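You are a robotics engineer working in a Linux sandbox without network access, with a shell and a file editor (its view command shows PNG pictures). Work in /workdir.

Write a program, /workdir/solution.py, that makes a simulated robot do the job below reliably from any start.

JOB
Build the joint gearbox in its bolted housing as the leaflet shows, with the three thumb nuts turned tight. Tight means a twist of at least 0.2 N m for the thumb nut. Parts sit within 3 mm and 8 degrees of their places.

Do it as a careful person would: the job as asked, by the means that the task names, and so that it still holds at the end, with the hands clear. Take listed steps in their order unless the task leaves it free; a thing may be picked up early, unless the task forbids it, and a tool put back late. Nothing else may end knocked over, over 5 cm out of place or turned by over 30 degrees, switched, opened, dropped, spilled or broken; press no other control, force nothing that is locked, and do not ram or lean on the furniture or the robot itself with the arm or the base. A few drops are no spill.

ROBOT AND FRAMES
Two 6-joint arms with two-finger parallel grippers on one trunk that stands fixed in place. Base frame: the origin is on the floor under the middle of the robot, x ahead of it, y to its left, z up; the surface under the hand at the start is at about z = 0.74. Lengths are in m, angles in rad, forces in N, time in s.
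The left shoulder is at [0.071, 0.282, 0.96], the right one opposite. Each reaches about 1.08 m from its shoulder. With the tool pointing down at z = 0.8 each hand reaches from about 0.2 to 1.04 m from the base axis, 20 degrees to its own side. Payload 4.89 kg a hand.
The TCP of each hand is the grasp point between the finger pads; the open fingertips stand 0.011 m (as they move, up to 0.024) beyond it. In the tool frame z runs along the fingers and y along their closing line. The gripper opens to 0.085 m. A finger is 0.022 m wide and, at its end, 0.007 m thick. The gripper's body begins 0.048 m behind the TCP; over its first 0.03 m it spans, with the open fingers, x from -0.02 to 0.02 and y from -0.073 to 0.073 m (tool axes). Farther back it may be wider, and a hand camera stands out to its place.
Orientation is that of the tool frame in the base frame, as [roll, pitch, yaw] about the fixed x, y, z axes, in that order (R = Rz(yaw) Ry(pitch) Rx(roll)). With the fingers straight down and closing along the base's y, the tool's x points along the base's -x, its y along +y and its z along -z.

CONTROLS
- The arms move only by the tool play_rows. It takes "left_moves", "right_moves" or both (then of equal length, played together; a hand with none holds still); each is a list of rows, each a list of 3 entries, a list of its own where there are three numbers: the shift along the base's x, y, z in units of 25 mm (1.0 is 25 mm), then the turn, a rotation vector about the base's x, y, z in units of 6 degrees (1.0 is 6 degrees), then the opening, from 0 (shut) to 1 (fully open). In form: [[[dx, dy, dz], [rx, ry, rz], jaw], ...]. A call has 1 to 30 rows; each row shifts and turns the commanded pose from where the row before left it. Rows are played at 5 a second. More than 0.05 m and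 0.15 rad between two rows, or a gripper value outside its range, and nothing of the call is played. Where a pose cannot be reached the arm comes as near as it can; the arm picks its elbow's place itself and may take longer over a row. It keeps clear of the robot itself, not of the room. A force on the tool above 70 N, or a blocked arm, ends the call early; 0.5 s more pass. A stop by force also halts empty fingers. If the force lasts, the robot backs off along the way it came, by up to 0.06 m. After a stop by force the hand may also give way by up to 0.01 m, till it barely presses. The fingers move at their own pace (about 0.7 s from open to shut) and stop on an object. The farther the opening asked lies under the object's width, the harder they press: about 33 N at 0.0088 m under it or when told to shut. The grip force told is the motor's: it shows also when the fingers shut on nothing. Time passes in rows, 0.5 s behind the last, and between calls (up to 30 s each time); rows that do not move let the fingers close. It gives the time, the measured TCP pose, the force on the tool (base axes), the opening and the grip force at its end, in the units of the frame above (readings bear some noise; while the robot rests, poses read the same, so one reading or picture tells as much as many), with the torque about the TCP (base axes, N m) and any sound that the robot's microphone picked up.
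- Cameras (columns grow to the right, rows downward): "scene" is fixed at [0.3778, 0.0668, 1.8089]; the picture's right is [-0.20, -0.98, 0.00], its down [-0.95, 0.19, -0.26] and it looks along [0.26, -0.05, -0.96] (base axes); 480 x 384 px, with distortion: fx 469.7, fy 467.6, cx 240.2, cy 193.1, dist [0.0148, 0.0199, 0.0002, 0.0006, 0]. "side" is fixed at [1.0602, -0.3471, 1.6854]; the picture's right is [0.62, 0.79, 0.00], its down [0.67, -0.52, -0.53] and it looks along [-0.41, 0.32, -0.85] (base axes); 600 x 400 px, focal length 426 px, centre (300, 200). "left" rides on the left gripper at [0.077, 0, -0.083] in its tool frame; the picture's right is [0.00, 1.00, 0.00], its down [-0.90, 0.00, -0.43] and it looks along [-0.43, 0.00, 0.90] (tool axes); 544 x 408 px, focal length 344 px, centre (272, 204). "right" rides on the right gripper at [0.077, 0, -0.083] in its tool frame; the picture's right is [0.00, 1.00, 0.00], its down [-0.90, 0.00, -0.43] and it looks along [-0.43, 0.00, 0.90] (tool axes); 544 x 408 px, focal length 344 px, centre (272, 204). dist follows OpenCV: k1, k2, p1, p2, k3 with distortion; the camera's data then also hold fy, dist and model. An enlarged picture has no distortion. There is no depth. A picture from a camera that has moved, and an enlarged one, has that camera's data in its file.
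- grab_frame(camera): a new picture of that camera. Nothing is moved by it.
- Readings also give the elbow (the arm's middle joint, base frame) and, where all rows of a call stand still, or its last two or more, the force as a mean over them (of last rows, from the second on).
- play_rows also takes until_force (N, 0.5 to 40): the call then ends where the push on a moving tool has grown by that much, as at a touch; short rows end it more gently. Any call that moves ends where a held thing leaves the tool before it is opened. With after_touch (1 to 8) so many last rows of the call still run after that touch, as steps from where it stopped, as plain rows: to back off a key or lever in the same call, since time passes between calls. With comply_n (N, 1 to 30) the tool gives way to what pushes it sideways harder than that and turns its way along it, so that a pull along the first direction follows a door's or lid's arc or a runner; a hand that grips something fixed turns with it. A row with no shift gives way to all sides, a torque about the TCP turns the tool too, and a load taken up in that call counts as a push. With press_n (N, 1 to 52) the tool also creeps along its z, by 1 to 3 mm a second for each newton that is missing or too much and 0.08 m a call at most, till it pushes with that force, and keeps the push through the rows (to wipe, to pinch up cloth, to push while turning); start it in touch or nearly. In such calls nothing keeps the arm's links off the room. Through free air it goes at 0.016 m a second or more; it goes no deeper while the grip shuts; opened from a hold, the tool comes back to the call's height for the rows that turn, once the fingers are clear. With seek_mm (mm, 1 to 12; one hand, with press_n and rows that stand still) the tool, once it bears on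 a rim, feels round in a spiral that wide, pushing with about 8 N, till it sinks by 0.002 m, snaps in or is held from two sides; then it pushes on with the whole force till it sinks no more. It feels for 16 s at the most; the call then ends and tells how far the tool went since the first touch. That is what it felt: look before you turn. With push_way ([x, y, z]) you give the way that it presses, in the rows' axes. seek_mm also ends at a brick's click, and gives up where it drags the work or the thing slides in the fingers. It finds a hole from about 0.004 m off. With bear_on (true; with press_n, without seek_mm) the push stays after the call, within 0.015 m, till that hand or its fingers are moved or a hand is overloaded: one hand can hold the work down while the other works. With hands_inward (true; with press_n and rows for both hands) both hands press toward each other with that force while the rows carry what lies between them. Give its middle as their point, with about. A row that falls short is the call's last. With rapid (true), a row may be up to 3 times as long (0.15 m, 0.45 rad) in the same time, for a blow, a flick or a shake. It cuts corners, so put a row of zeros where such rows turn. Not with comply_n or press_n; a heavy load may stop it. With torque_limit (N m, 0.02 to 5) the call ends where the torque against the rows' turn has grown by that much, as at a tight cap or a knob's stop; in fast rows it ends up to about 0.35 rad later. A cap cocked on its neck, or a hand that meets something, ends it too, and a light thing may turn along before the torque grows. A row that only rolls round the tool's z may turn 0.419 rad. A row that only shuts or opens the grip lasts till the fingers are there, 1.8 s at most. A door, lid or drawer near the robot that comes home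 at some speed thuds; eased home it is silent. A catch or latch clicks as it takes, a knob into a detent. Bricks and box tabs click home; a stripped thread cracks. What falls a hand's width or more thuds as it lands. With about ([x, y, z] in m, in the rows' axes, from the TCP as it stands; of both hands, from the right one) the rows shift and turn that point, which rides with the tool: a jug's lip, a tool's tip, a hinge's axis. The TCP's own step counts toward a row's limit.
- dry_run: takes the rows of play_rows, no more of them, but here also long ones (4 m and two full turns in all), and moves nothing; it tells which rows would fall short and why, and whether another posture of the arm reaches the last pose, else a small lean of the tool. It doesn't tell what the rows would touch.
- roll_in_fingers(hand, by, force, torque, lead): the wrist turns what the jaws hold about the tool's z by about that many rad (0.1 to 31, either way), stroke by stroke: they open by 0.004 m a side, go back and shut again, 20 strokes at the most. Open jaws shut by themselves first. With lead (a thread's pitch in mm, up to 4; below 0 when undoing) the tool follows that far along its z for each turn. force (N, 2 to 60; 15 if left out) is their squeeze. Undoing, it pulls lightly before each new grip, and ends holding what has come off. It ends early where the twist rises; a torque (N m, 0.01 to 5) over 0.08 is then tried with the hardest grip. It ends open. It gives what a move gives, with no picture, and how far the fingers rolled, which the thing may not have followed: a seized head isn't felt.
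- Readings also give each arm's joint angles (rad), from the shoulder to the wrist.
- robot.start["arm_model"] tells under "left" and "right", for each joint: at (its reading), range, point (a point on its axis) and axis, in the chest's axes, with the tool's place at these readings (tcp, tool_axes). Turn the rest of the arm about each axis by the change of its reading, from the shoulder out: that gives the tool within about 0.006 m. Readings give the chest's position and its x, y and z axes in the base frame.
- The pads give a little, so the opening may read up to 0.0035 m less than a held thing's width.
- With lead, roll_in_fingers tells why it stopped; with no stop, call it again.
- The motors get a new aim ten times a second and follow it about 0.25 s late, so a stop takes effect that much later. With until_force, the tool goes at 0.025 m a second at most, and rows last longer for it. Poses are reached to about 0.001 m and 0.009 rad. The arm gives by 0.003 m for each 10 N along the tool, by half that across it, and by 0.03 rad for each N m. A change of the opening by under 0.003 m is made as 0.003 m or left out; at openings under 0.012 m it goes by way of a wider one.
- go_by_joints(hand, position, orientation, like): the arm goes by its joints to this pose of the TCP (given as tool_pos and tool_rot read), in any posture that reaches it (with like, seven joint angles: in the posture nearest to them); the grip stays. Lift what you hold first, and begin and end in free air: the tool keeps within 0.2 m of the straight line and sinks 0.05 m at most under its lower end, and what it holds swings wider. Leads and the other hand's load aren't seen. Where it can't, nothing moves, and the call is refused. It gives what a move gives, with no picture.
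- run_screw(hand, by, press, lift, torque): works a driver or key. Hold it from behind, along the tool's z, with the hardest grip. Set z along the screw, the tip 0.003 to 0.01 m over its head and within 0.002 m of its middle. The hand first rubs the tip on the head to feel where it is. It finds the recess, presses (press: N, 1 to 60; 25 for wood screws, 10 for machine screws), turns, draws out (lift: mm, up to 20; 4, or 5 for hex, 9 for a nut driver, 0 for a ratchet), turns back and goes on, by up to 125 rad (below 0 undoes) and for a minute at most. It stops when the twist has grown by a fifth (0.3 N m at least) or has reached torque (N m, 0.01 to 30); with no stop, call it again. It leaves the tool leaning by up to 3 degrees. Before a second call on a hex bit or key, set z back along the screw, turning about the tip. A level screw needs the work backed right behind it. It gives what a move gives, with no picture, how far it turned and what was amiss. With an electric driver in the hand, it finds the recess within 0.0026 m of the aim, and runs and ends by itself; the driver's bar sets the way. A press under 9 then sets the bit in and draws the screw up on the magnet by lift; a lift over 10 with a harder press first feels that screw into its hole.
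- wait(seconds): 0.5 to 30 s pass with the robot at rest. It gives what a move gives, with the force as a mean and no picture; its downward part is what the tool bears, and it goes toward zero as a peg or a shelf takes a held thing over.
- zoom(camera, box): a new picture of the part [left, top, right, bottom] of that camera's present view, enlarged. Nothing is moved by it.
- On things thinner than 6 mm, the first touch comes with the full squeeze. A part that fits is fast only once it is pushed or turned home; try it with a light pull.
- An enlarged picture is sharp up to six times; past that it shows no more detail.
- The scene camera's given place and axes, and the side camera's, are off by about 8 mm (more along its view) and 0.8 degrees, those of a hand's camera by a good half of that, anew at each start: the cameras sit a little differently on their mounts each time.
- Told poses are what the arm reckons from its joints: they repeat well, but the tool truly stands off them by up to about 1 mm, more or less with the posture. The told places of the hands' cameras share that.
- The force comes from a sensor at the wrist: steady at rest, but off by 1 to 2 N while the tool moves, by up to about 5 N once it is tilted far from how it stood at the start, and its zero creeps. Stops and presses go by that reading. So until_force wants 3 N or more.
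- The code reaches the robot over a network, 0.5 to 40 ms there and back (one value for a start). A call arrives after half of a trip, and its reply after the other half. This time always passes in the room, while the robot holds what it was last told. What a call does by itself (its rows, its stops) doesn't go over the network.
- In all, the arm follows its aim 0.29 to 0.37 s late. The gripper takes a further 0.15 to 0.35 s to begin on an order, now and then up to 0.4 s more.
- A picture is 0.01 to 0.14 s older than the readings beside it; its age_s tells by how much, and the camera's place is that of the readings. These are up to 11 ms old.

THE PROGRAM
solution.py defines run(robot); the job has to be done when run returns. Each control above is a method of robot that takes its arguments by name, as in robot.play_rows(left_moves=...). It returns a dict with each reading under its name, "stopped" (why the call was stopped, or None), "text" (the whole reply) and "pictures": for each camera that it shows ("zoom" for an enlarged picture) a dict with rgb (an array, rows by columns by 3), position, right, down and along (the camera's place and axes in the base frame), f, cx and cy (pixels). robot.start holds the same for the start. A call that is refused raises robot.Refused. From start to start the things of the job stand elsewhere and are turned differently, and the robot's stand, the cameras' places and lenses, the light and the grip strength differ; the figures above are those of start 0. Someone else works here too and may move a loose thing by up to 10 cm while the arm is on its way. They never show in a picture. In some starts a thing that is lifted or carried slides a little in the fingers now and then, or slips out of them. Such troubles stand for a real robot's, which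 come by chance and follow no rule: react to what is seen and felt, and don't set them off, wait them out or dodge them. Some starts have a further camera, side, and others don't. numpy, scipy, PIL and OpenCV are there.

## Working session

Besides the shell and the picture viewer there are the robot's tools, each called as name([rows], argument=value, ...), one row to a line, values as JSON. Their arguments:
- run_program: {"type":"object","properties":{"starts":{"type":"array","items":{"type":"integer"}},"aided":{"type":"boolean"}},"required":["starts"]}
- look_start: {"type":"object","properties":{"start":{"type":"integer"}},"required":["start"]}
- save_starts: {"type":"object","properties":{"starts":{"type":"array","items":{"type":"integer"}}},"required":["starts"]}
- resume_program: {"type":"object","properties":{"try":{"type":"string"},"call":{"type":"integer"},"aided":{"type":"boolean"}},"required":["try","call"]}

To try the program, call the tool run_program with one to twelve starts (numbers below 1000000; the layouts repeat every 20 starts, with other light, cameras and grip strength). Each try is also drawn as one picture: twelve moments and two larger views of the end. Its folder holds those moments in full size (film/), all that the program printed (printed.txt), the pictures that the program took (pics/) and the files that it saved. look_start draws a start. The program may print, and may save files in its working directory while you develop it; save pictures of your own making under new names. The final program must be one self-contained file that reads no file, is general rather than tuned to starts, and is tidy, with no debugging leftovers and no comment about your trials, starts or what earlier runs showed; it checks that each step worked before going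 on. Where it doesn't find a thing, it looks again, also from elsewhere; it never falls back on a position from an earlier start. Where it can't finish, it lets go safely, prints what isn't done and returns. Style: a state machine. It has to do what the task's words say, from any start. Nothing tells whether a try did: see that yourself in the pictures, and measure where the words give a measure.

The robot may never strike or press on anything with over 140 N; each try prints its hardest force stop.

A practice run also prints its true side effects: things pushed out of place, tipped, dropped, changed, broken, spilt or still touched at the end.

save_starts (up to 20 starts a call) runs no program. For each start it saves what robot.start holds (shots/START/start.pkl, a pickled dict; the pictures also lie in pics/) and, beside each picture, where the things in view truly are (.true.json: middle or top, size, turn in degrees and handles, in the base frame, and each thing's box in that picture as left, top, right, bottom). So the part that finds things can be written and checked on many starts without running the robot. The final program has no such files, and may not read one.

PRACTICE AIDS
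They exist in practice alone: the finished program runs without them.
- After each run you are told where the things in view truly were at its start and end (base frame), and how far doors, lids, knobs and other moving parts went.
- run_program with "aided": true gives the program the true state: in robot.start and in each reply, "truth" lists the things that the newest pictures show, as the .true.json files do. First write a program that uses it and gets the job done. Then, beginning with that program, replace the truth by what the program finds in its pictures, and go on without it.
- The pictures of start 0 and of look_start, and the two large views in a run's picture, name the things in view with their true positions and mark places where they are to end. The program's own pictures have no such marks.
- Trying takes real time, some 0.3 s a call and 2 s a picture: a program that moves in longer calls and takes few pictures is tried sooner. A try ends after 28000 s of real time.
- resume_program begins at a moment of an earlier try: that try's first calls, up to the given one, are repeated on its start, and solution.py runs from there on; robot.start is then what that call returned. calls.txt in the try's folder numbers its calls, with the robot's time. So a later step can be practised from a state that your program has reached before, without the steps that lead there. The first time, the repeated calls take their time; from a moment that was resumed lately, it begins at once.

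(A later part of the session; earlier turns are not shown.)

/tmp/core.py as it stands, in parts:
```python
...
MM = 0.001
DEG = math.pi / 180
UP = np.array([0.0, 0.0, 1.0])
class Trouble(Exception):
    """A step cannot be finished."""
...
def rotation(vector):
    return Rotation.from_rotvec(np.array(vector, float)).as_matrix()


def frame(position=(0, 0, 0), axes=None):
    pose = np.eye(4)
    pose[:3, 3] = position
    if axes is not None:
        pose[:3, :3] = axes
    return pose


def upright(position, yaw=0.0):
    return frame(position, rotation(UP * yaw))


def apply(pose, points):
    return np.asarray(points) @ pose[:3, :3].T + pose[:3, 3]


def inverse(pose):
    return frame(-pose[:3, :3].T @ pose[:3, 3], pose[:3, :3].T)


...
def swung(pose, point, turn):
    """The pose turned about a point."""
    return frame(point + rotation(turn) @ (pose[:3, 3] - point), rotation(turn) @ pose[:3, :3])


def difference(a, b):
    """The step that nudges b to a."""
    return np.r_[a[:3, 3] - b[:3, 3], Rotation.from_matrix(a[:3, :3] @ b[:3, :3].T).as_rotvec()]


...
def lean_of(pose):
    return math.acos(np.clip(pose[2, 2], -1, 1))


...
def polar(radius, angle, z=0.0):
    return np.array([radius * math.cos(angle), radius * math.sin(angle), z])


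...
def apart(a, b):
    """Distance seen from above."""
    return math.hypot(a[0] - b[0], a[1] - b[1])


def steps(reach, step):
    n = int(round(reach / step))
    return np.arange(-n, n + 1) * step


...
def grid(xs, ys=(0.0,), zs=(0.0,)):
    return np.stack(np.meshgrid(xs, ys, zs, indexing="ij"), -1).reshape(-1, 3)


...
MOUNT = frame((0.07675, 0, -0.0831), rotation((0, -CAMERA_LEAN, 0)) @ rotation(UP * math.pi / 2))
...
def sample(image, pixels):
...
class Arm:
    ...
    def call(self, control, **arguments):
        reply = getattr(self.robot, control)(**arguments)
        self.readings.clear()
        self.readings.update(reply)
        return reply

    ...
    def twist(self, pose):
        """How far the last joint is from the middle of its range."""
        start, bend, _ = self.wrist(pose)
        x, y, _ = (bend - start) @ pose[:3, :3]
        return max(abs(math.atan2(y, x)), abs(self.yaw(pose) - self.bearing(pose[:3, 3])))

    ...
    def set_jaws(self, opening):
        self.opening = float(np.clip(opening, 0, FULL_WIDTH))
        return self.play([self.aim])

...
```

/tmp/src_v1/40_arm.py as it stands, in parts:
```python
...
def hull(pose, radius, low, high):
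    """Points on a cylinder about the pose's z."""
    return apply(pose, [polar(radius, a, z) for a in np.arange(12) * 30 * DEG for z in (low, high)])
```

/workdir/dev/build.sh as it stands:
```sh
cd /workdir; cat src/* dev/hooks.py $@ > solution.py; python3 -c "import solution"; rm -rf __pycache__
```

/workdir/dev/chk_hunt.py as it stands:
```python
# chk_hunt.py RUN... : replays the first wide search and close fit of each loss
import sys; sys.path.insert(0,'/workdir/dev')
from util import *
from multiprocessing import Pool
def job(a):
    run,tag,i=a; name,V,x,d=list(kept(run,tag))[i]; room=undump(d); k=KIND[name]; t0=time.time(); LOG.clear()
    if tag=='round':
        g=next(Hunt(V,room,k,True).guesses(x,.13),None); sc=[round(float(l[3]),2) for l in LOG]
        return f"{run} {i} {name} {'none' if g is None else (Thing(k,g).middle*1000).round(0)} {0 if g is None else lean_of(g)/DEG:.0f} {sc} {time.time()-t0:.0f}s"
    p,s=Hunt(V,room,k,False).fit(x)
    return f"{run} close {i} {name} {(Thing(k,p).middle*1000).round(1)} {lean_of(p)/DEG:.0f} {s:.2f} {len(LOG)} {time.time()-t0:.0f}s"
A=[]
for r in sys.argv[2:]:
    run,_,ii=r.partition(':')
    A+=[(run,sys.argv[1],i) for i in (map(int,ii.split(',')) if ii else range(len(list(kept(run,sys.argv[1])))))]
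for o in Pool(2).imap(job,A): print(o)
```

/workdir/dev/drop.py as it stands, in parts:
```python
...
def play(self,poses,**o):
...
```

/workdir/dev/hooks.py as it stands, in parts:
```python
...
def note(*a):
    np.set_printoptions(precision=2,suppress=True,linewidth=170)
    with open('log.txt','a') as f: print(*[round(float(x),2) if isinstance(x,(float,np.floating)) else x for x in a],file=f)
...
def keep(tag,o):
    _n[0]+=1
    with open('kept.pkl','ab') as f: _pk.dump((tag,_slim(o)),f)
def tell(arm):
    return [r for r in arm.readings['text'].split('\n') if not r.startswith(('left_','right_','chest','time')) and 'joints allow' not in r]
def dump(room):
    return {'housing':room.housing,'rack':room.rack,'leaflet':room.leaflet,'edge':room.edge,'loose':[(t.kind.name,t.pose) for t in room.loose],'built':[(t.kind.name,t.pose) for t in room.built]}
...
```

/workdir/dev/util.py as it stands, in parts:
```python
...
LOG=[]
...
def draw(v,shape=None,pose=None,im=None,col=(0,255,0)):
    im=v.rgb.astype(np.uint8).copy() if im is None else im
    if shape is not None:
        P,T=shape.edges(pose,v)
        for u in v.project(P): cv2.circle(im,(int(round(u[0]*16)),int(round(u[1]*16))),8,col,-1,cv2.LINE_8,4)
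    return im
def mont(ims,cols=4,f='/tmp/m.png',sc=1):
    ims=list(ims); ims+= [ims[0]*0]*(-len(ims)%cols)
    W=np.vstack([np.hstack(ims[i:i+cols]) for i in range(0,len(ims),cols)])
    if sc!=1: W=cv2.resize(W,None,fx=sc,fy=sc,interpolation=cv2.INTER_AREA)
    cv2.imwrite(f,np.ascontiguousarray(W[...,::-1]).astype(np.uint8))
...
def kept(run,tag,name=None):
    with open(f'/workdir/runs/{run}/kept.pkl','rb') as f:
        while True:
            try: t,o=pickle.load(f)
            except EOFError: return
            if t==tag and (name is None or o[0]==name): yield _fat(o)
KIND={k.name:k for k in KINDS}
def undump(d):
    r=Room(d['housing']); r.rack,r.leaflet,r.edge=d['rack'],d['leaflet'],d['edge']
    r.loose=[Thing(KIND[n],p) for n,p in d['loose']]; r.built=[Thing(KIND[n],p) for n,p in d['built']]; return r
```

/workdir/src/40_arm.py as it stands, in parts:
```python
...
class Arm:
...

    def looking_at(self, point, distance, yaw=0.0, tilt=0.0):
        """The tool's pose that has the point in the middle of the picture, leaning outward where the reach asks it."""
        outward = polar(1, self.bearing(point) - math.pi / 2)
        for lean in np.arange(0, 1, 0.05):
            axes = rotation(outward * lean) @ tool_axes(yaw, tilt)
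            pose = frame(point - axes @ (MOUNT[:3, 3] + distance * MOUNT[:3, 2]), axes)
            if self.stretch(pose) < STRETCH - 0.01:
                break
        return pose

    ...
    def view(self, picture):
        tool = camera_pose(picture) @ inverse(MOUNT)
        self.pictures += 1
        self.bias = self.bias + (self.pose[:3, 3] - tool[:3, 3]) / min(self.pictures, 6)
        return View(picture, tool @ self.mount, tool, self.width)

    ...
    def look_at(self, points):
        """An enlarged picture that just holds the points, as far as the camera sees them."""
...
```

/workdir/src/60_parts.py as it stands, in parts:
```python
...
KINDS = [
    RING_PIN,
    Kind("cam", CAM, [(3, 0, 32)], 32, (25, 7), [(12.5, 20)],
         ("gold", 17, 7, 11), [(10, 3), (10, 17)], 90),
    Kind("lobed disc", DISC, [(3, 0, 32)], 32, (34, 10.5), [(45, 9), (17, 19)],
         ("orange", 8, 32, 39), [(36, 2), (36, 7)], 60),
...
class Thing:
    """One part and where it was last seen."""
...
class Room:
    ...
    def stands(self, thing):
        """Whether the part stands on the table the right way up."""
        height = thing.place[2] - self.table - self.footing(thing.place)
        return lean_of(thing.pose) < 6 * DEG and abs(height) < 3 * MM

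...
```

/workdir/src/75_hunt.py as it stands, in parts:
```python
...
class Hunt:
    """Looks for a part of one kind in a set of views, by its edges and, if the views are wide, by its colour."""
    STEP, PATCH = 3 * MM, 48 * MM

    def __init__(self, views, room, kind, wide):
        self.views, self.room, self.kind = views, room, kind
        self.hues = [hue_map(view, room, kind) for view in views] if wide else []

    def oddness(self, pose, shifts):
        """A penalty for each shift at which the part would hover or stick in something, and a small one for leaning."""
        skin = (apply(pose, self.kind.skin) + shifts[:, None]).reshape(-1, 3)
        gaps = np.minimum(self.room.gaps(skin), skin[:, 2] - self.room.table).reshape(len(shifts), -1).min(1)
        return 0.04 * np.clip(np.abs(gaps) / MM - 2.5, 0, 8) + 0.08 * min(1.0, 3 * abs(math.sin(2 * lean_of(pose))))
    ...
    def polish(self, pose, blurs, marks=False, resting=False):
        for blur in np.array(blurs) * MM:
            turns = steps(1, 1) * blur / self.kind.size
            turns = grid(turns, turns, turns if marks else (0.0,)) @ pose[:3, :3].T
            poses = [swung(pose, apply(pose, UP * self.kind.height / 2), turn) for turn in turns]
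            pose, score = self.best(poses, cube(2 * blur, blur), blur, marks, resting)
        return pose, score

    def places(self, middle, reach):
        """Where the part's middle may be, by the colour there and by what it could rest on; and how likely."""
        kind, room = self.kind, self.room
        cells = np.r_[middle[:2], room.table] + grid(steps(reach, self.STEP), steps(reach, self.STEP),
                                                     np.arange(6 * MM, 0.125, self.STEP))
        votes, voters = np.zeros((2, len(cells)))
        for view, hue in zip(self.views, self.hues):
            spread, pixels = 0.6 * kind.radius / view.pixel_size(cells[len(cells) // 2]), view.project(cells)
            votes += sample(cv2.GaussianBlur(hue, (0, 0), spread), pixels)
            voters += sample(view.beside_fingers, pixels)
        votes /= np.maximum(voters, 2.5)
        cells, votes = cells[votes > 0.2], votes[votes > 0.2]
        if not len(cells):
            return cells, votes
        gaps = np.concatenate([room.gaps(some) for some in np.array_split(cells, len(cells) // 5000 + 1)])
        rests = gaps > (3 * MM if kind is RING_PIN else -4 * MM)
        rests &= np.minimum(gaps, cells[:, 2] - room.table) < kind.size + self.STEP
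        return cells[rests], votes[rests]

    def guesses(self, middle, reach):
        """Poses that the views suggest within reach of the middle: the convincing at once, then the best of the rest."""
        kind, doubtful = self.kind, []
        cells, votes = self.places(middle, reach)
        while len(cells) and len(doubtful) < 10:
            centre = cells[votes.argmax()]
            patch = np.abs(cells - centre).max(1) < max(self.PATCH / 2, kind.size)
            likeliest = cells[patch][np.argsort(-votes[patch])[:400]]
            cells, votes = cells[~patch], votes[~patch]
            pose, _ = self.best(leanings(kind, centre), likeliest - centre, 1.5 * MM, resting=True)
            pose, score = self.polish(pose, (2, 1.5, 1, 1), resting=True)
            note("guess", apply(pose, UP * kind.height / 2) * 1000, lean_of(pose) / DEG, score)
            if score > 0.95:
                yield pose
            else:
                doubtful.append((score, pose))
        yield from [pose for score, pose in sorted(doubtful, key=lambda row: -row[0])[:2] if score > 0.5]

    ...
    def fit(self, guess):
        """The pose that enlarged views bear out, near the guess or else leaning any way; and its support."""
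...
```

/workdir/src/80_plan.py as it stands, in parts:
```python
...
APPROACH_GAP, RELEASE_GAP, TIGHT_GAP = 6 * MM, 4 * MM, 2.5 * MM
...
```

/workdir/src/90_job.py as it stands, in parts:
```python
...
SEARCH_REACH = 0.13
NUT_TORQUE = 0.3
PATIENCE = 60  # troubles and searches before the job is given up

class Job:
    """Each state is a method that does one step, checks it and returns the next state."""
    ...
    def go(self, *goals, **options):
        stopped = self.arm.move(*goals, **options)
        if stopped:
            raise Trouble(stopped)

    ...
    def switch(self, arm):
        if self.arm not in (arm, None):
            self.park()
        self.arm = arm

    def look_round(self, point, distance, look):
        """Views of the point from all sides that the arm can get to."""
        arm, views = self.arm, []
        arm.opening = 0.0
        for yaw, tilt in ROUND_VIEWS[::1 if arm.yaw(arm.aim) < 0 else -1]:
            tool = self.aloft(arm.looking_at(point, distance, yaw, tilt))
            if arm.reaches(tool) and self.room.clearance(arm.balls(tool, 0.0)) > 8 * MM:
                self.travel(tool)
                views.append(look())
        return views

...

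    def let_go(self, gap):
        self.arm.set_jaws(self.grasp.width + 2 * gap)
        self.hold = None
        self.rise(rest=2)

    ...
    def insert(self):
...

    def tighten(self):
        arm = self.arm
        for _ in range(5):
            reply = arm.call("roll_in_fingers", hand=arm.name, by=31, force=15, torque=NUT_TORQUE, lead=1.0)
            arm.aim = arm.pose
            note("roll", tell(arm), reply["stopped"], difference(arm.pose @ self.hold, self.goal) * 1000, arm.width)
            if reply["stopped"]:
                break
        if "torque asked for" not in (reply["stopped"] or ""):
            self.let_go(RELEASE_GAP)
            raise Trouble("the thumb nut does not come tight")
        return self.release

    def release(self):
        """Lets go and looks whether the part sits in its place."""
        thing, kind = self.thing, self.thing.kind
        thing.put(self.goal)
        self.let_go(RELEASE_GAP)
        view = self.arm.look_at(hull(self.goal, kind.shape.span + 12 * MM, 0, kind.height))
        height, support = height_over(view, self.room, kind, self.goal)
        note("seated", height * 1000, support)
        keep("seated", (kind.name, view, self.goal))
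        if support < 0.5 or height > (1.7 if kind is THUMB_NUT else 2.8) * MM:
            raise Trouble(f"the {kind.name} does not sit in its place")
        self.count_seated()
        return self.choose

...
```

resume_program(try="017_start24", call=512)

```text
start 24: the program ran to its end; ended at 1083 s after 35 calls; force stops 0; side effects: none; picture: runs/018_start24/film.png
truly, at the start (base frame, m): ring pin middle [0.515, 0.129, 0.76], turned 23.0 degrees; ring pin middle [0.56, 0.339, 0.76], turned 25.0 degrees; ring pin middle [0.444, 0.051, 0.76], turned 151.0 degrees; ring pin middle [0.689, 0.509, 0.76], turned 41.0 degrees; ring pin middle [0.603, 0.202, 0.76], turned 81.0 degrees; ring pin middle [0.524, 0.181, 0.76], turned 50.0 degrees; ring pin middle [0.473, 0.237, 0.76], turned -117.0 degrees; ring pin middle [0.52, 0.227, 0.76], turned -37.0 degrees; ring pin middle [0.731, 0.212, 0.76], turned -128.0 degrees; cam middle [0.52, 0.427, 0.75], turned 57.0 degrees; lobed disc middle [0.463, 0.324, 0.749], turned 176.0 degrees; output flange middle [0.512, -0.132, 0.764], turned -117.0 degrees; gearbox cover middle [0.672, -0.102, 0.749], turned -175.0 degrees; spacer middle [0.517, 0.0, 0.754], turned -49.0 degrees; spacer middle [0.546, 0.049, 0.754], turned -1.0 degrees; spacer middle [0.752, -0.298, 0.754], turned -53.0 degrees
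truly, at the end (base frame, m): ring pin middle [0.603, 0.092, 0.78], turned -57.0 degrees; ring pin middle [0.667, 0.145, 0.78], turned -6.0 degrees; ring pin middle [0.65, 0.052, 0.78], turned 104.0 degrees; ring pin middle [0.692, 0.124, 0.78], turned 11.0 degrees; ring pin middle [0.681, 0.064, 0.78], turned 81.0 degrees; ring pin middle [0.619, 0.064, 0.78], turned 37.0 degrees; ring pin middle [0.608, 0.124, 0.78], turned -127.0 degrees; ring pin middle [0.634, 0.145, 0.78], turned -18.0 degrees; ring pin middle [0.697, 0.092, 0.78], turned 151.0 degrees; cam middle [0.65, 0.097, 0.782], turned -88.0 degrees; lobed disc middle [0.65, 0.097, 0.781], turned 90.0 degrees; output flange middle [0.65, 0.1, 0.798], turned -90.0 degrees; gearbox cover middle [0.661, 0.094, 0.809], turned 150.0 degrees; spacer middle [0.59, 0.065, 0.786], turned 10.0 degrees; spacer middle [0.65, 0.169, 0.786], turned 89.0 degrees; spacer middle [0.709, 0.066, 0.786], turned -80.0 degrees
 
 turn tq [0.1  0.26 0.16] F [ 2.5 -0.2  0. ] w 0.0268 g 22.5 j7 -1.682 z 0.8357 
 turn tq [-0.02  0.21  0.07] F [ 2.5  0.7 -0.5] w 0.0268 g 21.8 j7 -1.595 z 0.8357 
 turn tq [0.01 0.12 0.08] F [ 0.6 -0.4  0.1] w 0.0268 g 21.9 j7 -1.513 z 0.8357 
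 turn tq [ 0.02  0.14 -0.01] F [ 1.6  0.3 -0.6] w 0.0264 g 21.6 j7 -1.428 z 0.8357 
 turn tq [0.01 0.24 0.12] F [ 2.   0.1 -0.7] w 0.026 g 21.6 j7 -1.342 z 0.8357 
 turn tq [0.02 0.16 0.21] F [ 0.6 -0.5 -0.4] w 0.0264 g 22.0 j7 -1.267 z 0.8356 
 turn tq [0.06 0.11 0.13] F [ 1.8  0.  -0.7] w 0.0268 g 21.9 j7 -1.182 z 0.8356 
open tq [0.07 0.19 0.  ] F [ 1.4 -0.5 -0.9] w 0.036 g 0.0 j7 -1.173 z 0.8357 
back tq [-0.02  0.14  0.  ] F [ 1.1  0.2 -0.4] w 0.036 g 0.1 j7 -1.845 z 0.8355 
shut tq [0.04 0.13 0.04] F [-0.3 -0.8  0.6] w 0.026 g 21.8 j7 -1.845 z 0.8356 
 turn tq [0.02 0.24 0.21] F [ 0.6 -1.1  0.7] w 0.0264 g 21.6 j7 -1.77 z 0.8356 
 turn tq [0.   0.28 0.13] F [ 1.4 -0.1 -0.4] w 0.0268 g 22.3 j7 -1.684 z 0.8355 
 turn tq [0.09 0.17 0.14] F [ 0.3 -1.3  0.8] w 0.0268 g 21.8 j7 -1.597 z 0.8355 
 turn tq [-0.03  0.21  0.09] F [ 2.6  0.9 -0.9] w 0.0268 g 21.6 j7 -1.513 z 0.8355 
 turn tq [0.01 0.23 0.02] F [ 2.2  0.2 -0.2] w 0.0264 g 22.3 j7 -1.426 z 0.8355 
 turn tq [0.   0.21 0.08] F [ 1.8  0.4 -0.4] w 0.026 g 21.8 j7 -1.344 z 0.8355 
 turn tq [0.07 0.02 0.2 ] F [ 0.4 -0.7 -0.4] w 0.0264 g 21.8 j7 -1.264 z 0.8355 
 turn tq [0.05 0.05 0.16] F [ 0.1 -0.6  0. ] w 0.0268 g 22.0 j7 -1.178 z 0.8355 
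open tq [0.04 0.1  0.  ] F [ 0.8 -0.3 -0.6] w 0.036 g 0.2 j7 -1.178 z 0.8355 
back tq [0.05 0.27 0.01] F [ 2.  -0.3  0. ] w 0.036 g 0.1 j7 -1.841 z 0.8354 
shut tq [0.05 0.32 0.01] F [ 2.2 -0.4  0.2] w 0.026 g 22.3 j7 -1.841 z 0.8354 
 turn tq [0.04 0.23 0.23] F [ 0.4 -0.8  0.4] w 0.0264 g 22.1 j7 -1.766 z 0.8354 
 turn tq [-0.04  0.11  0.16] F [ 2.   1.  -0.8] w 0.0268 g 21.7 j7 -1.681 z 0.8354 
 turn tq [0.05 0.18 0.13] F [ 1.7 -0.1 -0.3] w 0.0268 g 21.4 j7 -1.6 z 0.8354 
 turn tq [0.05 0.21 0.09] F [2.  0.  0.2] w 0.0268 g 21.9 j7 -1.511 z 0.8353 
 turn tq [0.06 0.11 0.03] F [ 0.8 -0.3 -0.3] w 0.0268 g 21.9 j7 -1.429 z 0.8353 
 turn tq [0.14 0.07 0.  ] F [ 0.2 -1.1  0.2] w 0.0264 g 21.5 j7 -1.347 z 0.8353 
 turn tq [0.06 0.28 0.19] F [ 2.2 -0.4 -0.4] w 0.0264 g 21.3 j7 -1.264 z 0.8353 
 turn tq [0.05 0.1  0.18] F [ 2.3 -0.2 -0.8] w 0.0268 g 21.7 j7 -1.178 z 0.8353 
open tq [0.08 0.15 0.  ] F [ 1.2 -0.5 -0.7] w 0.0356 g 0.1 j7 -1.178 z 0.8353 
back tq [0.07 0.15 0.01] F [ 1.2 -0.4 -0.8] w 0.0356 g 0.0 j7 -1.843 z 0.8352
```

```bash
cd /workdir && head -8 runs/018_start24/printed.txt | cut -c1-250; ls runs/018_start24 runs/018_start24/pics | head -20; grep -h "^roll" runs/01[234]*/log.txt runs/017*/log.txt | sed 's/.*\(stopped: [^]]*\).*/\1/; s/^roll.*None.*/none/' | sort | uniq -c;  for r in runs/01[2347]*; do echo -n "$(basename $r):$(grep -c '^roll' $r/log.txt) "; done
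```

```text
start tq [0.07 0.14 0.01] F [ 1.1 -0.5 -1. ] w 0.0413 g 0.0 j7 2.679 z 0.8361 
roll tq [0.02 0.16 0.  ] F [ 1.2 -0.1 -0.6] w 0.0404 g 0.0 j7 -1.841 z 0.8357 the twist at the wrist rose to the torque asked for
['fingers rolled: 8.378', 'strokes: 8', 'stopped: the twist at the wrist rose to the torque asked for']
shut tq [0.06 0.09 0.04] F [ 0.9 -0.3  0. ] w 0.0264 g 22.0 j7 -1.841 z 0.8357 
 turn tq [0.02 0.17 0.18] F [ 1.3 -0.1  0.2] w 0.0268 g 21.9 j7 -1.766 z 0.8357 
 turn tq [0.1  0.26 0.16] F [ 2.5 -0.2  0. ] w 0.0268 g 22.5 j7 -1.682 z 0.8357 
 turn tq [-0.02  0.21  0.07] F [ 2.5  0.7 -0.5] w 0.0268 g 21.8 j7 -1.595 z 0.8357 
 turn tq [0.01 0.12 0.08] F [ 0.6 -0.4  0.1] w 0.0268 g 21.9 j7 -1.513 z 0.8357 
runs/018_start24:
calls.txt
film
film.png
printed.txt
solution.py
    117 none
      2 stopped: it turns too hard, or the strokes slip, at about 0.25 N m'
      1 stopped: it turns too hard, or the strokes slip, at about 0.26 N m'
     53 stopped: the twist at the wrist rose to the torque asked for'
012_start1:9 012_start2:9 012_start3:9 012_start4:9 012_start5:9 012_start6:9 012_start7:9 012_start8:9 013_start10:9 013_start11:9 013_start13:0 013_start14:9 013_start15:9 013_start16:9 013_start17:0 013_start18:0 013_start19:11 013_start9:0 014_start20:0 014_start21:9 014_start22:0 017_start23:9 017_start24:18 017_start25:0 017_start26:9 ls: cannot access 'runs/018_start24/pics': No such file or directory
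```

```bash
cd /workdir && cat > /tmp/e.py <<'E'
def run(robot):
    def show(t,r): print(t,'tq',round(r['right_torque'][2],2),'w',r['right_width'],'j7',r['right_joint angles'][-1],(r['stopped'] or '')[:70])
    r=robot.roll_in_fingers(hand='right',by=31,force=15,torque=0.25,lead=1.0); show('roll',r)
    for jaw in (0.42,0):
      for speed in (0.5,1.4,3.9):
        for lim in ((0.1,) if jaw else (0.26,0.32,0.4,0.5)):
            j=r['right_joint angles'][-1]
            r=robot.play_rows(right_moves=[[[0,0,0],[0,0,0],jaw]]*5)
            n=int(round(1.2/(speed*0.1047)))
            r=robot.play_rows(right_moves=[[[0,0,0],[0,0,-speed],jaw]]*n,torque_limit=lim); show(f'{jaw} {speed} {lim}',r)
            r=robot.play_rows(right_moves=[[[0,0,0],[0,0,0],0.42]])
            d=(r['right_joint angles'][-1]-j)/0.1047/4
            r=robot.play_rows(right_moves=[[[0,0,0],[0,0,d],0.42]]*4)
E
sh dev/build.sh /tmp/e.py
```

```text
(no output)
```

resume_program(try="017_start24", call=512)

```text
start 24: the program ran to its end; ended at 1145 s after 61 calls; force stops 0; side effects: none; picture: runs/019_start24/film.png
truly, at the start (base frame, m): ring pin middle [0.515, 0.129, 0.76], turned 23.0 degrees; ring pin middle [0.56, 0.339, 0.76], turned 25.0 degrees; ring pin middle [0.444, 0.051, 0.76], turned 151.0 degrees; ring pin middle [0.689, 0.509, 0.76], turned 41.0 degrees; ring pin middle [0.603, 0.202, 0.76], turned 81.0 degrees; ring pin middle [0.524, 0.181, 0.76], turned 50.0 degrees; ring pin middle [0.473, 0.237, 0.76], turned -117.0 degrees; ring pin middle [0.52, 0.227, 0.76], turned -37.0 degrees; ring pin middle [0.731, 0.212, 0.76], turned -128.0 degrees; cam middle [0.52, 0.427, 0.75], turned 57.0 degrees; lobed disc middle [0.463, 0.324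, 0.749], turned 176.0 degrees; output flange middle [0.512, -0.132, 0.764], turned -117.0 degrees; gearbox cover middle [0.672, -0.102, 0.749], turned -175.0 degrees; spacer middle [0.517, 0.0, 0.754], turned -49.0 degrees; spacer middle [0.546, 0.049, 0.754], turned -1.0 degrees; spacer middle [0.752, -0.298, 0.754], turned -53.0 degrees
truly, at the end (base frame, m): ring pin middle [0.603, 0.092, 0.78], turned -57.0 degrees; ring pin middle [0.65, 0.052, 0.78], turned 104.0 degrees; ring pin middle [0.681, 0.064, 0.78], turned 81.0 degrees; ring pin middle [0.608, 0.124, 0.78], turned -127.0 degrees; lobed disc middle [0.65, 0.097, 0.781], turned 90.0 degrees; output flange middle [0.65, 0.1, 0.798], turned -90.0 degrees; gearbox cover middle [0.661, 0.094, 0.809], turned 150.0 degrees; spacer middle [0.59, 0.065, 0.786], turned 10.0 degrees; spacer middle [0.709, 0.066, 0.786], turned -80.0 degrees; thumb nut middle [0.835, -0.178, 0.747], turned 10.0 degrees; thumb nut middle [0.59, 0.066, 0.814], turned 1.0 degrees; thumb nut middle [0.782, 0.058, 0.747], turned 123.0 degrees; pin holder middle [0.68, 0.3, 0.747], turned -90.0 degrees; leaflet middle [0.956, 0.217, 0.873], turned -101.0 degrees
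roll tq 0.0 w 0.0404 j7 -1.936 the twist at the wrist rose to the torque asked for
0.42 0.5 0.1 tq -0.02 w 0.0356 j7 -0.735 
0.42 1.4 0.1 tq -0.01 w 0.0356 j7 -0.761 
0.42 3.9 0.1 tq 0.0 w 0.0356 j7 -0.705 
0 0.5 0.26 tq 0.0 w 0.0264 j7 -1.874 stopped in row 3 (right hand): the torque grew by the amount asked; th
0 0.5 0.32 tq 0.2 w 0.0268 j7 -0.733 
0 0.5 0.4 tq 0.21 w 0.0264 j7 -0.735 
0 0.5 0.5 tq 0.24 w 0.0264 j7 -0.735 
0 1.4 0.26 tq -0.01 w 0.0264 j7 -1.796 stopped in row 3 (right hand): the torque grew by the amount asked; th
0 1.4 0.32 tq 0.24 w 0.0264 j7 -0.77 
0 1.4 0.4 tq 0.2 w 0.0264 j7 -0.773 
0 1.4 0.5 tq 0.19 w 0.026 j7 -0.771 
0 3.9 0.26 tq 0.0 w 0.0264 j7 -0.735 stopped in row 3 (right hand): the torque grew by the amount asked; th
0 3.9 0.32 tq 0.27 w 0.0264 j7 -0.724 
0 3.9 0.4 tq 0.28 w 0.0264 j7 -0.728 
0 3.9 0.5 tq 0.27 w 0.0264 j7 -0.726
```

```bash
cd /workdir && export OMP_NUM_THREADS=1 && cat > dev/sub.py <<'E'
def sub(f,*pairs):
    f='/workdir/src/'+f
    s=open(f).read()
    for a,b in pairs:
        assert s.count(a)==1,(f,a,s.count(a))
        s=s.replace(a,b)
    open(f,'w').write(s)
def between(f,a,b,new):
    f='/workdir/src/'+f
    s=open(f).read(); i=s.index(a); j=s.index(b,i)
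    open(f,'w').write(s[:i]+new+s[j:])
E
python3 - <<'E'
import sys; sys.path.insert(0,'dev')
from sub import *
between('90_job.py','    def tighten(self):','    def release(self):','''    def tighten(self):
        """Runs the nut down stroke by stroke, till the wrist has felt it hold against enough twist."""
        arm = self.arm
        for _ in range(6):
            reply = arm.call("roll_in_fingers", hand=arm.name, by=31, force=15, torque=AIMED_TWIST, lead=THREAD_PITCH)
            arm.aim, arm.opening = arm.pose, arm.width
            note("roll", tell(arm), difference(arm.pose @ self.hold, self.goal)[:3] * 1000)
            if "torque asked for" in (reply["stopped"] or "") or self.resists(LEAST_TWIST):
                return self.release
        self.let_go(RELEASE_GAP)
        raise Trouble("the thumb nut does not come tight")

''')
sub('90_job.py',('NUT_TORQUE = 0.3\n','AIMED_TWIST, LEAST_TWIST = 0.3, 0.23  # N m; a weak grip slips on the knurl before the first is reached\nTHREAD_PITCH = 1.0  # mm\n'),
('''    def let_go(self, gap):''','''    def resists(self, twist):
        """Turns the nut on with the hardest grip. Gives whether the torque on the wrist rose to the twist."""
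        arm, home = self.arm, self.goal @ inverse(self.hold)
        start = frame((*arm.aim[:2, 3], max(arm.aim[2, 3], home[2, 3])), rotation(UP * 0.5) @ home[:3, :3])
        self.go(start)
        arm.set_jaws(0)
        stopped = arm.play([swung(start, start[:3, 3], -UP * angle) for angle in np.arange(1, 15) * 0.07],
                           torque_limit=twist + max(0.0, -arm.readings[arm.name + "_torque"][2]))
        note("twist", (stopped or "")[:70], arm.readings[arm.name + "_gripper_force"], arm.width * 1000)
        return "torque grew" in (stopped or "")

    def let_go(self, gap):'''))
E
cat > /tmp/a.py <<'E'
import sys; sys.path.insert(0,'/workdir/dev')
from util import *
name,V,x,d=list(kept('017_start25','round','gearbox cover'))[0]
room=undump(d); k=KIND[name]; H=Hunt(V,room,k,True)
c,v=H.places(x,.13); o=np.argsort(-v)
print(len(c),c[o[:3]]*1000,v[o[:3]],(v>.9*v.max()).sum(), np.percentile(c[o[:400],2],[0,50,100]))
p=upright((0.713,-0.152,room.table))
print(H.polish(p,(2,1.5,1,1),resting=True)[1], v[np.linalg.norm(c-p[:3,3]-(0,0,.008),axis=1).argmin()])
mont([draw(w) for w in V[:3]]+[np.dstack([h*255]*3) for h in H.hues[:3]],3,sc=.6)
E
python3 /tmp/a.py
```

```text
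37631 [[ 723.93 -175.98  755.82]
 [ 723.93 -175.98  758.82]
 [ 723.93 -175.98  761.82]] [0.79 0.78 0.78] 61 [0.75 0.77 0.8 ]
1.834031689341099 0.5763293877243996
```

View /tmp/m.png

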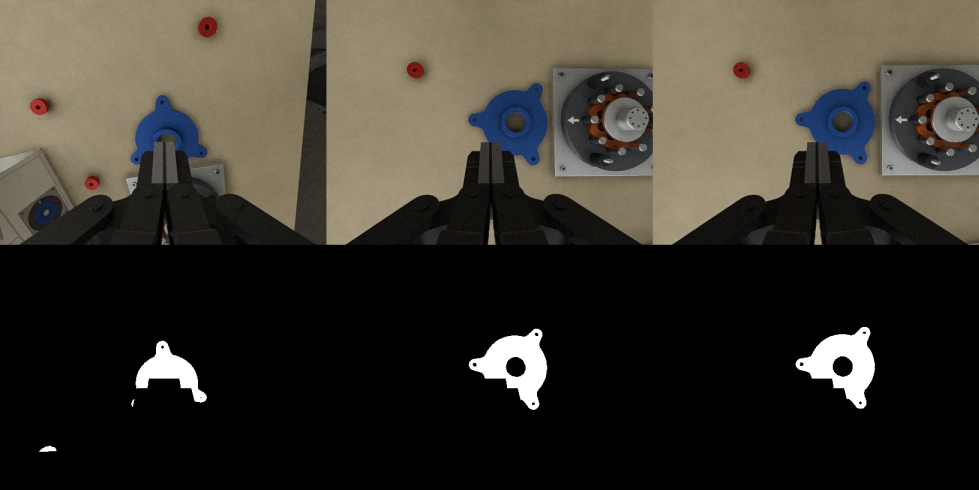

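```bash
cd /workdir && export OMP_NUM_THREADS=1 && python3 - <<'E'
import sys; sys.path.insert(0,'dev')
from sub import *
sub('40_arm.py',('''    def looking_at(self, point, distance, yaw=0.0, tilt=0.0):
        """The tool's pose that has the point in the middle of the picture, leaning outward where the reach asks it."""''',
'''    def looking_at(self, point, distance, yaw=0.0, tilt=0.0, high=0.0):
        """The tool's pose that shows the point so high above the picture's middle, leaning if the reach asks it."""'''),
('pose = frame(point - axes @ (MOUNT[:3, 3] + distance * MOUNT[:3, 2]), axes)','pose = frame(point - axes @ apply(MOUNT, (0, -high * distance, distance)), axes)'))
sub('90_job.py',('arm.looking_at(point, distance, yaw, tilt))','arm.looking_at(point, distance, yaw, tilt, 0.17))'))
sub('75_hunt.py',('''    STEP, PATCH = 3 * MM, 48 * MM

''','''
'''),
('''        self.views, self.room, self.kind = views, room, kind
''','''        self.views, self.room, self.kind = views, room, kind
        self.step = max(3 * MM, kind.size / 11)
'''),
('''grid(steps(reach, self.STEP), steps(reach, self.STEP),
                                                     np.arange(6 * MM, 0.125, self.STEP))''','''grid(steps(reach, self.step), steps(reach, self.step),
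                                                     np.arange(6 * MM, 0.125, self.step))'''),
('''            voters += sample(view.beside_fingers, pixels)''','''            voters += sample(cv2.GaussianBlur(view.beside_fingers, (0, 0), spread), pixels)'''),
('< kind.size + self.STEP','< kind.size + self.step'),
('max(self.PATCH / 2, kind.size)','max(24 * MM, kind.size)'),
('likeliest - centre, 1.5 * MM, resting=True)','likeliest - centre, self.step / 2, resting=True)'),
)
E
python3 dev/chk_hunt.py round 017_start25 2>&1 | head -6; grep -h "not where\|TROUBLE" runs/01[2347]*/log.txt | grep -v PRACTICE | cut -c1-110 | sed 's/TROUBLE [0-9.]* //' | sort | uniq -c
cat > dev/exp3.py <<'E'

def choose(self):
    import random
    rng=random.Random(1)
    for kind in KINDS:
        t=rng.choice([t for t in self.room.loose if t.kind is kind])
        self.room.loose.remove(t)
        place=t.place+polar(rng.uniform(0,0.1),rng.uniform(0,6.3))
        self.switch(min(self.arms, key=lambda arm: apart(arm.base, place) - 0.15 * (arm is self.arm)))
        views = self.look_round(place + UP * 0.02, 0.34, self.arm.look)
        keep("round", (kind.name, views, place, dump(self.room)))
        outline = hull(t.pose, kind.shape.span + 8 * MM, -8 * MM, kind.height + 8 * MM)
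        views2 = self.look_round(t.middle, 0.25, lambda: self.arm.look_at(outline))
        keep("close", (kind.name, views2, t.pose, dump(self.room)))
        note(kind.name,t.middle*1000,len(views),len(views2))
        self.room.loose.append(t)
Job.choose=choose
E
sh dev/build.sh dev/exp3.py
```

```text
017_start25 0 ring pin [748. 101. 757.] 90 [0.94, 0.84, 0.83, 0.52, 0.5, 0.49, 0.38, 0.49, 0.46, 0.28] 38s
017_start25 1 ring pin [822.  10. 748.] 83 [1.3] 5s
017_start25 2 ring pin [600. 159. 747.] 90 [0.75, 0.7, 1.15] 14s
017_start25 3 ring pin [601. 160. 747.] 90 [0.74, 0.69, 1.17] 14s
017_start25 4 spacer [ 752. -108.  757.] 2 [1.52] 5s
017_start25 5 gearbox cover [ 702. -158.  749.] 1 [1.83] 5s
      1 TROUBLE carry stopped in row 13 (left hand): the held thing left the tool; the commanded pose is now the measu
      4 TROUBLE carry stopped in row 4 (left hand): the held thing left the tool; the commanded pose is now the measur
      1 TROUBLE choose no cam in reach
      1 TROUBLE choose no lobed disc in reach
      2 TROUBLE choose no ring pin in reach
      2 TROUBLE grasp the spacer is not where it was
      2 TROUBLE grasp the thumb nut is not where it was
      3 TROUBLE inspect the ring pin is not where it was
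      1 TROUBLE inspect the thumb nut is not where it was
      1 carry stopped in row 5 (right hand): the held thing left the tool; the commanded pose is now the
      1 carry stopped in row 7 (left hand): the held thing left the tool; the commanded pose is now the 
      1 carry stopped in row 8 (left hand): the held thing left the tool; the commanded pose is now the 
      1 search out of reach
      4 tighten the thumb nut does not come tight
```

run_program(starts=[3,12,17])

```text
start 3: the program ran to its end; ended at 286 s after 207 calls; force stops 0; side effects: none; picture: runs/020_start3/film.png
truly, at the start (base frame, m): ring pin middle [0.4, 0.007, 0.76], turned -141.0 degrees; ring pin middle [0.463, 0.173, 0.765], turned 93.0 degrees; ring pin middle [0.462, 0.321, 0.76], turned -16.0 degrees; ring pin middle [0.298, 0.042, 0.76], turned 92.0 degrees; ring pin middle [0.604, 0.22, 0.76], turned 143.0 degrees; ring pin middle [0.612, 0.336, 0.76], turned 50.0 degrees; ring pin middle [0.633, 0.179, 0.76], turned -168.0 degrees; ring pin middle [0.418, 0.106, 0.76], turned -61.0 degrees; ring pin middle [0.622, -0.037, 0.76], turned 12.0 degrees; cam middle [0.327, 0.29, 0.75], turned -156.0 degrees; lobed disc middle [0.351, -0.072, 0.749], turned 112.0 degrees; output flange middle [0.301, -0.19, 0.764], turned 79.0 degrees; gearbox cover middle [0.57, -0.264, 0.749], turned 24.0 degrees; spacer middle [0.405, -0.409, 0.754], turned 70.0 degrees; spacer middle [0.541, -0.406, 0.754], turned -149.0 degrees; spacer middle [0.407, -0.158, 0.754], turned 172.0 degrees
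truly, at the end (base frame, m): ring pin middle [0.4, 0.007, 0.76], turned -141.0 degrees; ring pin middle [0.463, 0.173, 0.765], turned 93.0 degrees; ring pin middle [0.462, 0.321, 0.76], turned -16.0 degrees; ring pin middle [0.298, 0.042, 0.76], turned 92.0 degrees; ring pin middle [0.604, 0.22, 0.76], turned 143.0 degrees; ring pin middle [0.612, 0.336, 0.76], turned 50.0 degrees; ring pin middle [0.633, 0.179, 0.76], turned -168.0 degrees; ring pin middle [0.418, 0.106, 0.76], turned -61.0 degrees; ring pin middle [0.622, -0.037, 0.76], turned 12.0 degrees; cam middle [0.327, 0.29, 0.75], turned -156.0 degrees; lobed disc middle [0.351, -0.072, 0.749], turned 112.0 degrees; output flange middle [0.301, -0.19, 0.764], turned 79.0 degrees; gearbox cover middle [0.57, -0.264, 0.749], turned 24.0 degrees; spacer middle [0.405, -0.409, 0.754], turned 70.0 degrees; spacer middle [0.541, -0.406, 0.754], turned -149.0 degrees; spacer middle [0.407, -0.158, 0.754], turned 172.0 degrees

start 12: the program ran to its end; ended at 271 s after 207 calls; force stops 0; side effects: none; picture: runs/020_start12/film.png
truly, at the start (base frame, m): ring pin middle [0.705, 0.16, 0.76], turned 1.0 degrees; ring pin middle [0.605, 0.233, 0.76], turned 102.0 degrees; ring pin middle [0.541, 0.102, 0.76], turned -134.0 degrees; ring pin middle [0.831, 0.134, 0.76], turned 125.0 degrees; ring pin middle [0.618, 0.3, 0.76], turned 105.0 degrees; ring pin middle [0.799, 0.145, 0.76], turned 85.0 degrees; ring pin middle [0.598, 0.121, 0.76], turned 0.0 degrees; ring pin middle [0.83, 0.244, 0.76], turned -114.0 degrees; ring pin middle [0.532, 0.231, 0.76], turned -55.0 degrees; cam middle [0.838, -0.056, 0.75], turned -107.0 degrees; lobed disc middle [0.535, 0.365,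 0.749], turned -171.0 degrees; output flange middle [0.566, -0.006, 0.764], turned 46.0 degrees; gearbox cover middle [0.729, -0.106, 0.749], turned -9.0 degrees; spacer middle [0.662, -0.313, 0.754], turned 141.0 degrees; spacer middle [0.48, -0.142, 0.754], turned -3.0 degrees; spacer middle [0.609, -0.172, 0.754], turned -160.0 degrees
truly, at the end (base frame, m): ring pin middle [0.705, 0.16, 0.76], turned 1.0 degrees; ring pin middle [0.605, 0.233, 0.76], turned 102.0 degrees; ring pin middle [0.541, 0.102, 0.76], turned -134.0 degrees; ring pin middle [0.831, 0.134, 0.76], turned 125.0 degrees; ring pin middle [0.618, 0.3, 0.76], turned 105.0 degrees; ring pin middle [0.799, 0.145, 0.76], turned 85.0 degrees; ring pin middle [0.598, 0.121, 0.76], turned 0.0 degrees; ring pin middle [0.83, 0.244, 0.76], turned -114.0 degrees; ring pin middle [0.532, 0.231, 0.76], turned -55.0 degrees; cam middle [0.838, -0.056, 0.75], turned -107.0 degrees; lobed disc middle [0.535, 0.365, 0.749], turned -171.0 degrees; output flange middle [0.566, -0.006, 0.764], turned 46.0 degrees; gearbox cover middle [0.729, -0.106, 0.749], turned -9.0 degrees; spacer middle [0.662, -0.313, 0.754], turned 141.0 degrees; spacer middle [0.48, -0.142, 0.754], turned -3.0 degrees; spacer middle [0.609, -0.172, 0.754], turned -160.0 degrees

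start 17: the program ran to its end; ended at 278 s after 207 calls; force stops 0; side effects: none; picture: runs/020_start17/film.png
truly, at the start (base frame, m): ring pin middle [0.5, -0.015, 0.76], turned 128.0 degrees; ring pin middle [0.567, 0.283, 0.76], turned -161.0 degrees; ring pin middle [0.663, 0.363, 0.76], turned 111.0 degrees; ring pin middle [0.683, 0.431, 0.76], turned 131.0 degrees; ring pin middle [0.551, 0.236, 0.76], turned 59.0 degrees; ring pin middle [0.553, -0.159, 0.76], turned -159.0 degrees; ring pin middle [0.765, 0.055, 0.76], turned 29.0 degrees; ring pin middle [0.527, 0.389, 0.76], turned 174.0 degrees; ring pin middle [0.446, 0.218, 0.76], turned 134.0 degrees; cam middle [0.524, 0.195, 0.75], turned -168.0 degrees; lobed disc middle [0.507, 0.091, 0.749], turned 145.0 degrees; output flange middle [0.477, -0.209, 0.764], turned -118.0 degrees; gearbox cover middle [0.673, -0.159, 0.749], turned -100.0 degrees; spacer middle [0.586, -0.294, 0.754], turned -132.0 degrees; spacer middle [0.482, -0.077, 0.754], turned -13.0 degrees; spacer middle [0.853, -0.169, 0.754], turned 84.0 degrees
truly, at the end (base frame, m): ring pin middle [0.5, -0.015, 0.76], turned 128.0 degrees; ring pin middle [0.567, 0.283, 0.76], turned -161.0 degrees; ring pin middle [0.663, 0.363, 0.76], turned 111.0 degrees; ring pin middle [0.683, 0.431, 0.76], turned 131.0 degrees; ring pin middle [0.551, 0.236, 0.76], turned 59.0 degrees; ring pin middle [0.553, -0.159, 0.76], turned -159.0 degrees; ring pin middle [0.765, 0.055, 0.76], turned 29.0 degrees; ring pin middle [0.527, 0.389, 0.76], turned 174.0 degrees; ring pin middle [0.446, 0.218, 0.76], turned 134.0 degrees; cam middle [0.524, 0.195, 0.75], turned -168.0 degrees; lobed disc middle [0.507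, 0.091, 0.749], turned 145.0 degrees; output flange middle [0.477, -0.209, 0.764], turned -118.0 degrees; gearbox cover middle [0.673, -0.159, 0.749], turned -100.0 degrees; spacer middle [0.586, -0.294, 0.754], turned -132.0 degrees; spacer middle [0.482, -0.077, 0.754], turned -13.0 degrees; spacer middle [0.853, -0.169, 0.754], turned 84.0 degrees
```

```bash
cd /workdir && export OMP_NUM_THREADS=1 && cat > dev/chk_set.py <<'E'
import sys; sys.path.insert(0,'/workdir/dev')
from util import *
from multiprocessing import Pool
def job(a):
    run,i=a; name,V,x,d=list(kept(run,'round'))[i]; _,W,p,_=list(kept(run,'close'))[i]; room=undump(d); k=KIND[name]; t0=time.time(); LOG.clear()
    m=Thing(k,p).middle; rank=None
    for n,g in enumerate(Hunt(V,room,k,True).guesses(x,.13)):
        if np.linalg.norm(Thing(k,g).middle-m)<0.02: rank=n; break
    sc=[round(float(l[3]),2) for l in LOG]; t1=time.time()
    if rank is None: return f'{run} {name} NOT FOUND {sc}'
    q,s=Hunt(W,room,k,False).fit(g)
    return f"{run[4:]} {name[:6]} rank {rank} {sc} off {np.linalg.norm(Thing(k,g).middle-m)*1000:.0f} {t1-t0:.0f}s | {((Thing(k,q).middle-m)*1000).round(1)} {lean_of(q)/DEG:.0f} {s:.2f} {room.stands(Thing(k,q))} {time.time()-t1:.0f}s"
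for o in Pool(2).imap(job,[(r,i) for r in sys.argv[1:] for i in range(7)]): print(o)
E
python3 dev/chk_set.py 020_start3 020_start12 020_start17
```

```text
start3 ring p rank 0 [0.62, 0.62, 0.54, 0.48, 1.15] off 3 21s | [-0.2  0.2 -0.5] 0 0.92 True 1s
start3 cam rank 0 [1.92] off 1 6s | [-1.1  0.5  0.2] 0 0.95 True 9s
start3 lobed  rank 0 [1.99] off 2 5s | [-0.2 -0.7  0.1] 0 0.85 True 9s
start3 output rank 0 [1.6] off 1 15s | [-0.3  0.2 -0. ] 0 0.88 True 8s
start3 spacer rank 0 [1.73] off 1 4s | [-0.8  0.1  0. ] 0 0.98 True 1s
start3 gearbo rank 0 [1.82] off 2 6s | [ 0.3 -0.6 -0.2] 0 0.90 True 10s
start3 thumb  rank 0 [1.94] off 1 8s | [ 0.8 -1.  -0.1] 0 0.87 True 2s
start12 ring p rank 0 [1.1] off 4 4s | [ 0.6  0.8 -0.8] 0 0.88 True 1s
start12 cam rank 0 [1.7] off 1 7s | [ 0.8 -0.7 -0.5] 0 0.91 True 10s
start12 lobed  rank 0 [1.92] off 3 6s | [ 1.   0.3 -0.1] 0 0.83 True 9s
start12 output rank 0 [1.52] off 1 15s | [-0.2 -0.6 -0. ] 0 0.87 True 8s
start12 spacer rank 0 [1.73] off 2 4s | [ 0.6  0.6 -0.3] 0 0.98 True 2s
start12 gearbo rank 0 [1.76] off 3 6s | [ 1.2 -0.4  0.3] 0 0.93 True 10s
start12 thumb  rank 0 [1.9] off 1 7s | [ 0.6 -0.9 -0.6] 0 0.89 True 1s
020_start17 ring pin NOT FOUND [0.46, 0.57, 0.69, 0.48, 0.65, 0.78, 0.48, 0.51, 0.71, 0.6]
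start17 cam rank 0 [1.79] off 2 6s | [-1.   0.3 -0.2] 0 0.94 True 9s
start17 lobed  rank 0 [1.95] off 2 6s | [-0.9 -0.5  0.3] 0 0.87 True 9s
start17 output rank 0 [1.56] off 1 15s | [-0.8  0.5 -0.1] 0 0.88 True 8s
start17 spacer rank 0 [1.8] off 2 4s | [-1.  -1.1  0.2] 0 0.98 True 2s
start17 gearbo rank 0 [1.81] off 2 6s | [-0.9 -0.5  0.3] 0 0.90 True 10s
start17 thumb  rank 0 [1.96] off 1 7s | [ 0.2 -0.7  0.4] 1 0.82 True 2s
```

```bash
cd /workdir && export OMP_NUM_THREADS=1 && cat > /tmp/a.py <<'E'
import sys; sys.path.insert(0,'/workdir/dev')
from util import *
run='020_start17'
name,V,x,d=list(kept(run,'round'))[0]; p=list(kept(run,'close'))[0][2]
room=undump(d); k=KIND[name]; H=Hunt(V,room,k,True); m=Thing(k,p).middle
c,v=H.places(x,.13); o=np.argsort(-v)
print(m*1000,x*1000,len(c),c[o[:3]]*1000,v[o[:3]])
print(H.polish(p,(2,1.5,1,1),resting=True)[1], v[np.linalg.norm(c-m,axis=1)<.004])
list(H.guesses(x,.13))
for l in LOG: print(l[1].round(0),round(l[2]),round(l[3],2))
mont([draw(w) for w in V[:4:3]]+[np.dstack([h*255]*3) for h in H.hues[:4:3]],2,sc=1)
E
python3 /tmp/a.py
```

```text
[568.17 281.18 760.14] [587.25 227.56 740.14] 11475 [[584.25 110.56 755.14]
 [584.25 110.56 758.14]
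 [584.25 107.56 755.14]] [0.58 0.58 0.58]
1.0302579723947018 [0.21 0.24 0.32 0.37 0.22 0.29 0.34 0.38]
[590. 117. 756.] 90 0.46
[669. 135. 756.] 90 0.57
[644. 273. 760.] 90 0.69
[641. 136. 756.] 90 0.48
[643. 237. 760.] 90 0.65
[644. 298. 760.] 90 0.78
[677. 264. 774.] 0 0.48
[584. 110. 774.] 0 0.51
[644. 201. 760.] 90 0.71
[631. 240. 760.] 90 0.6
```

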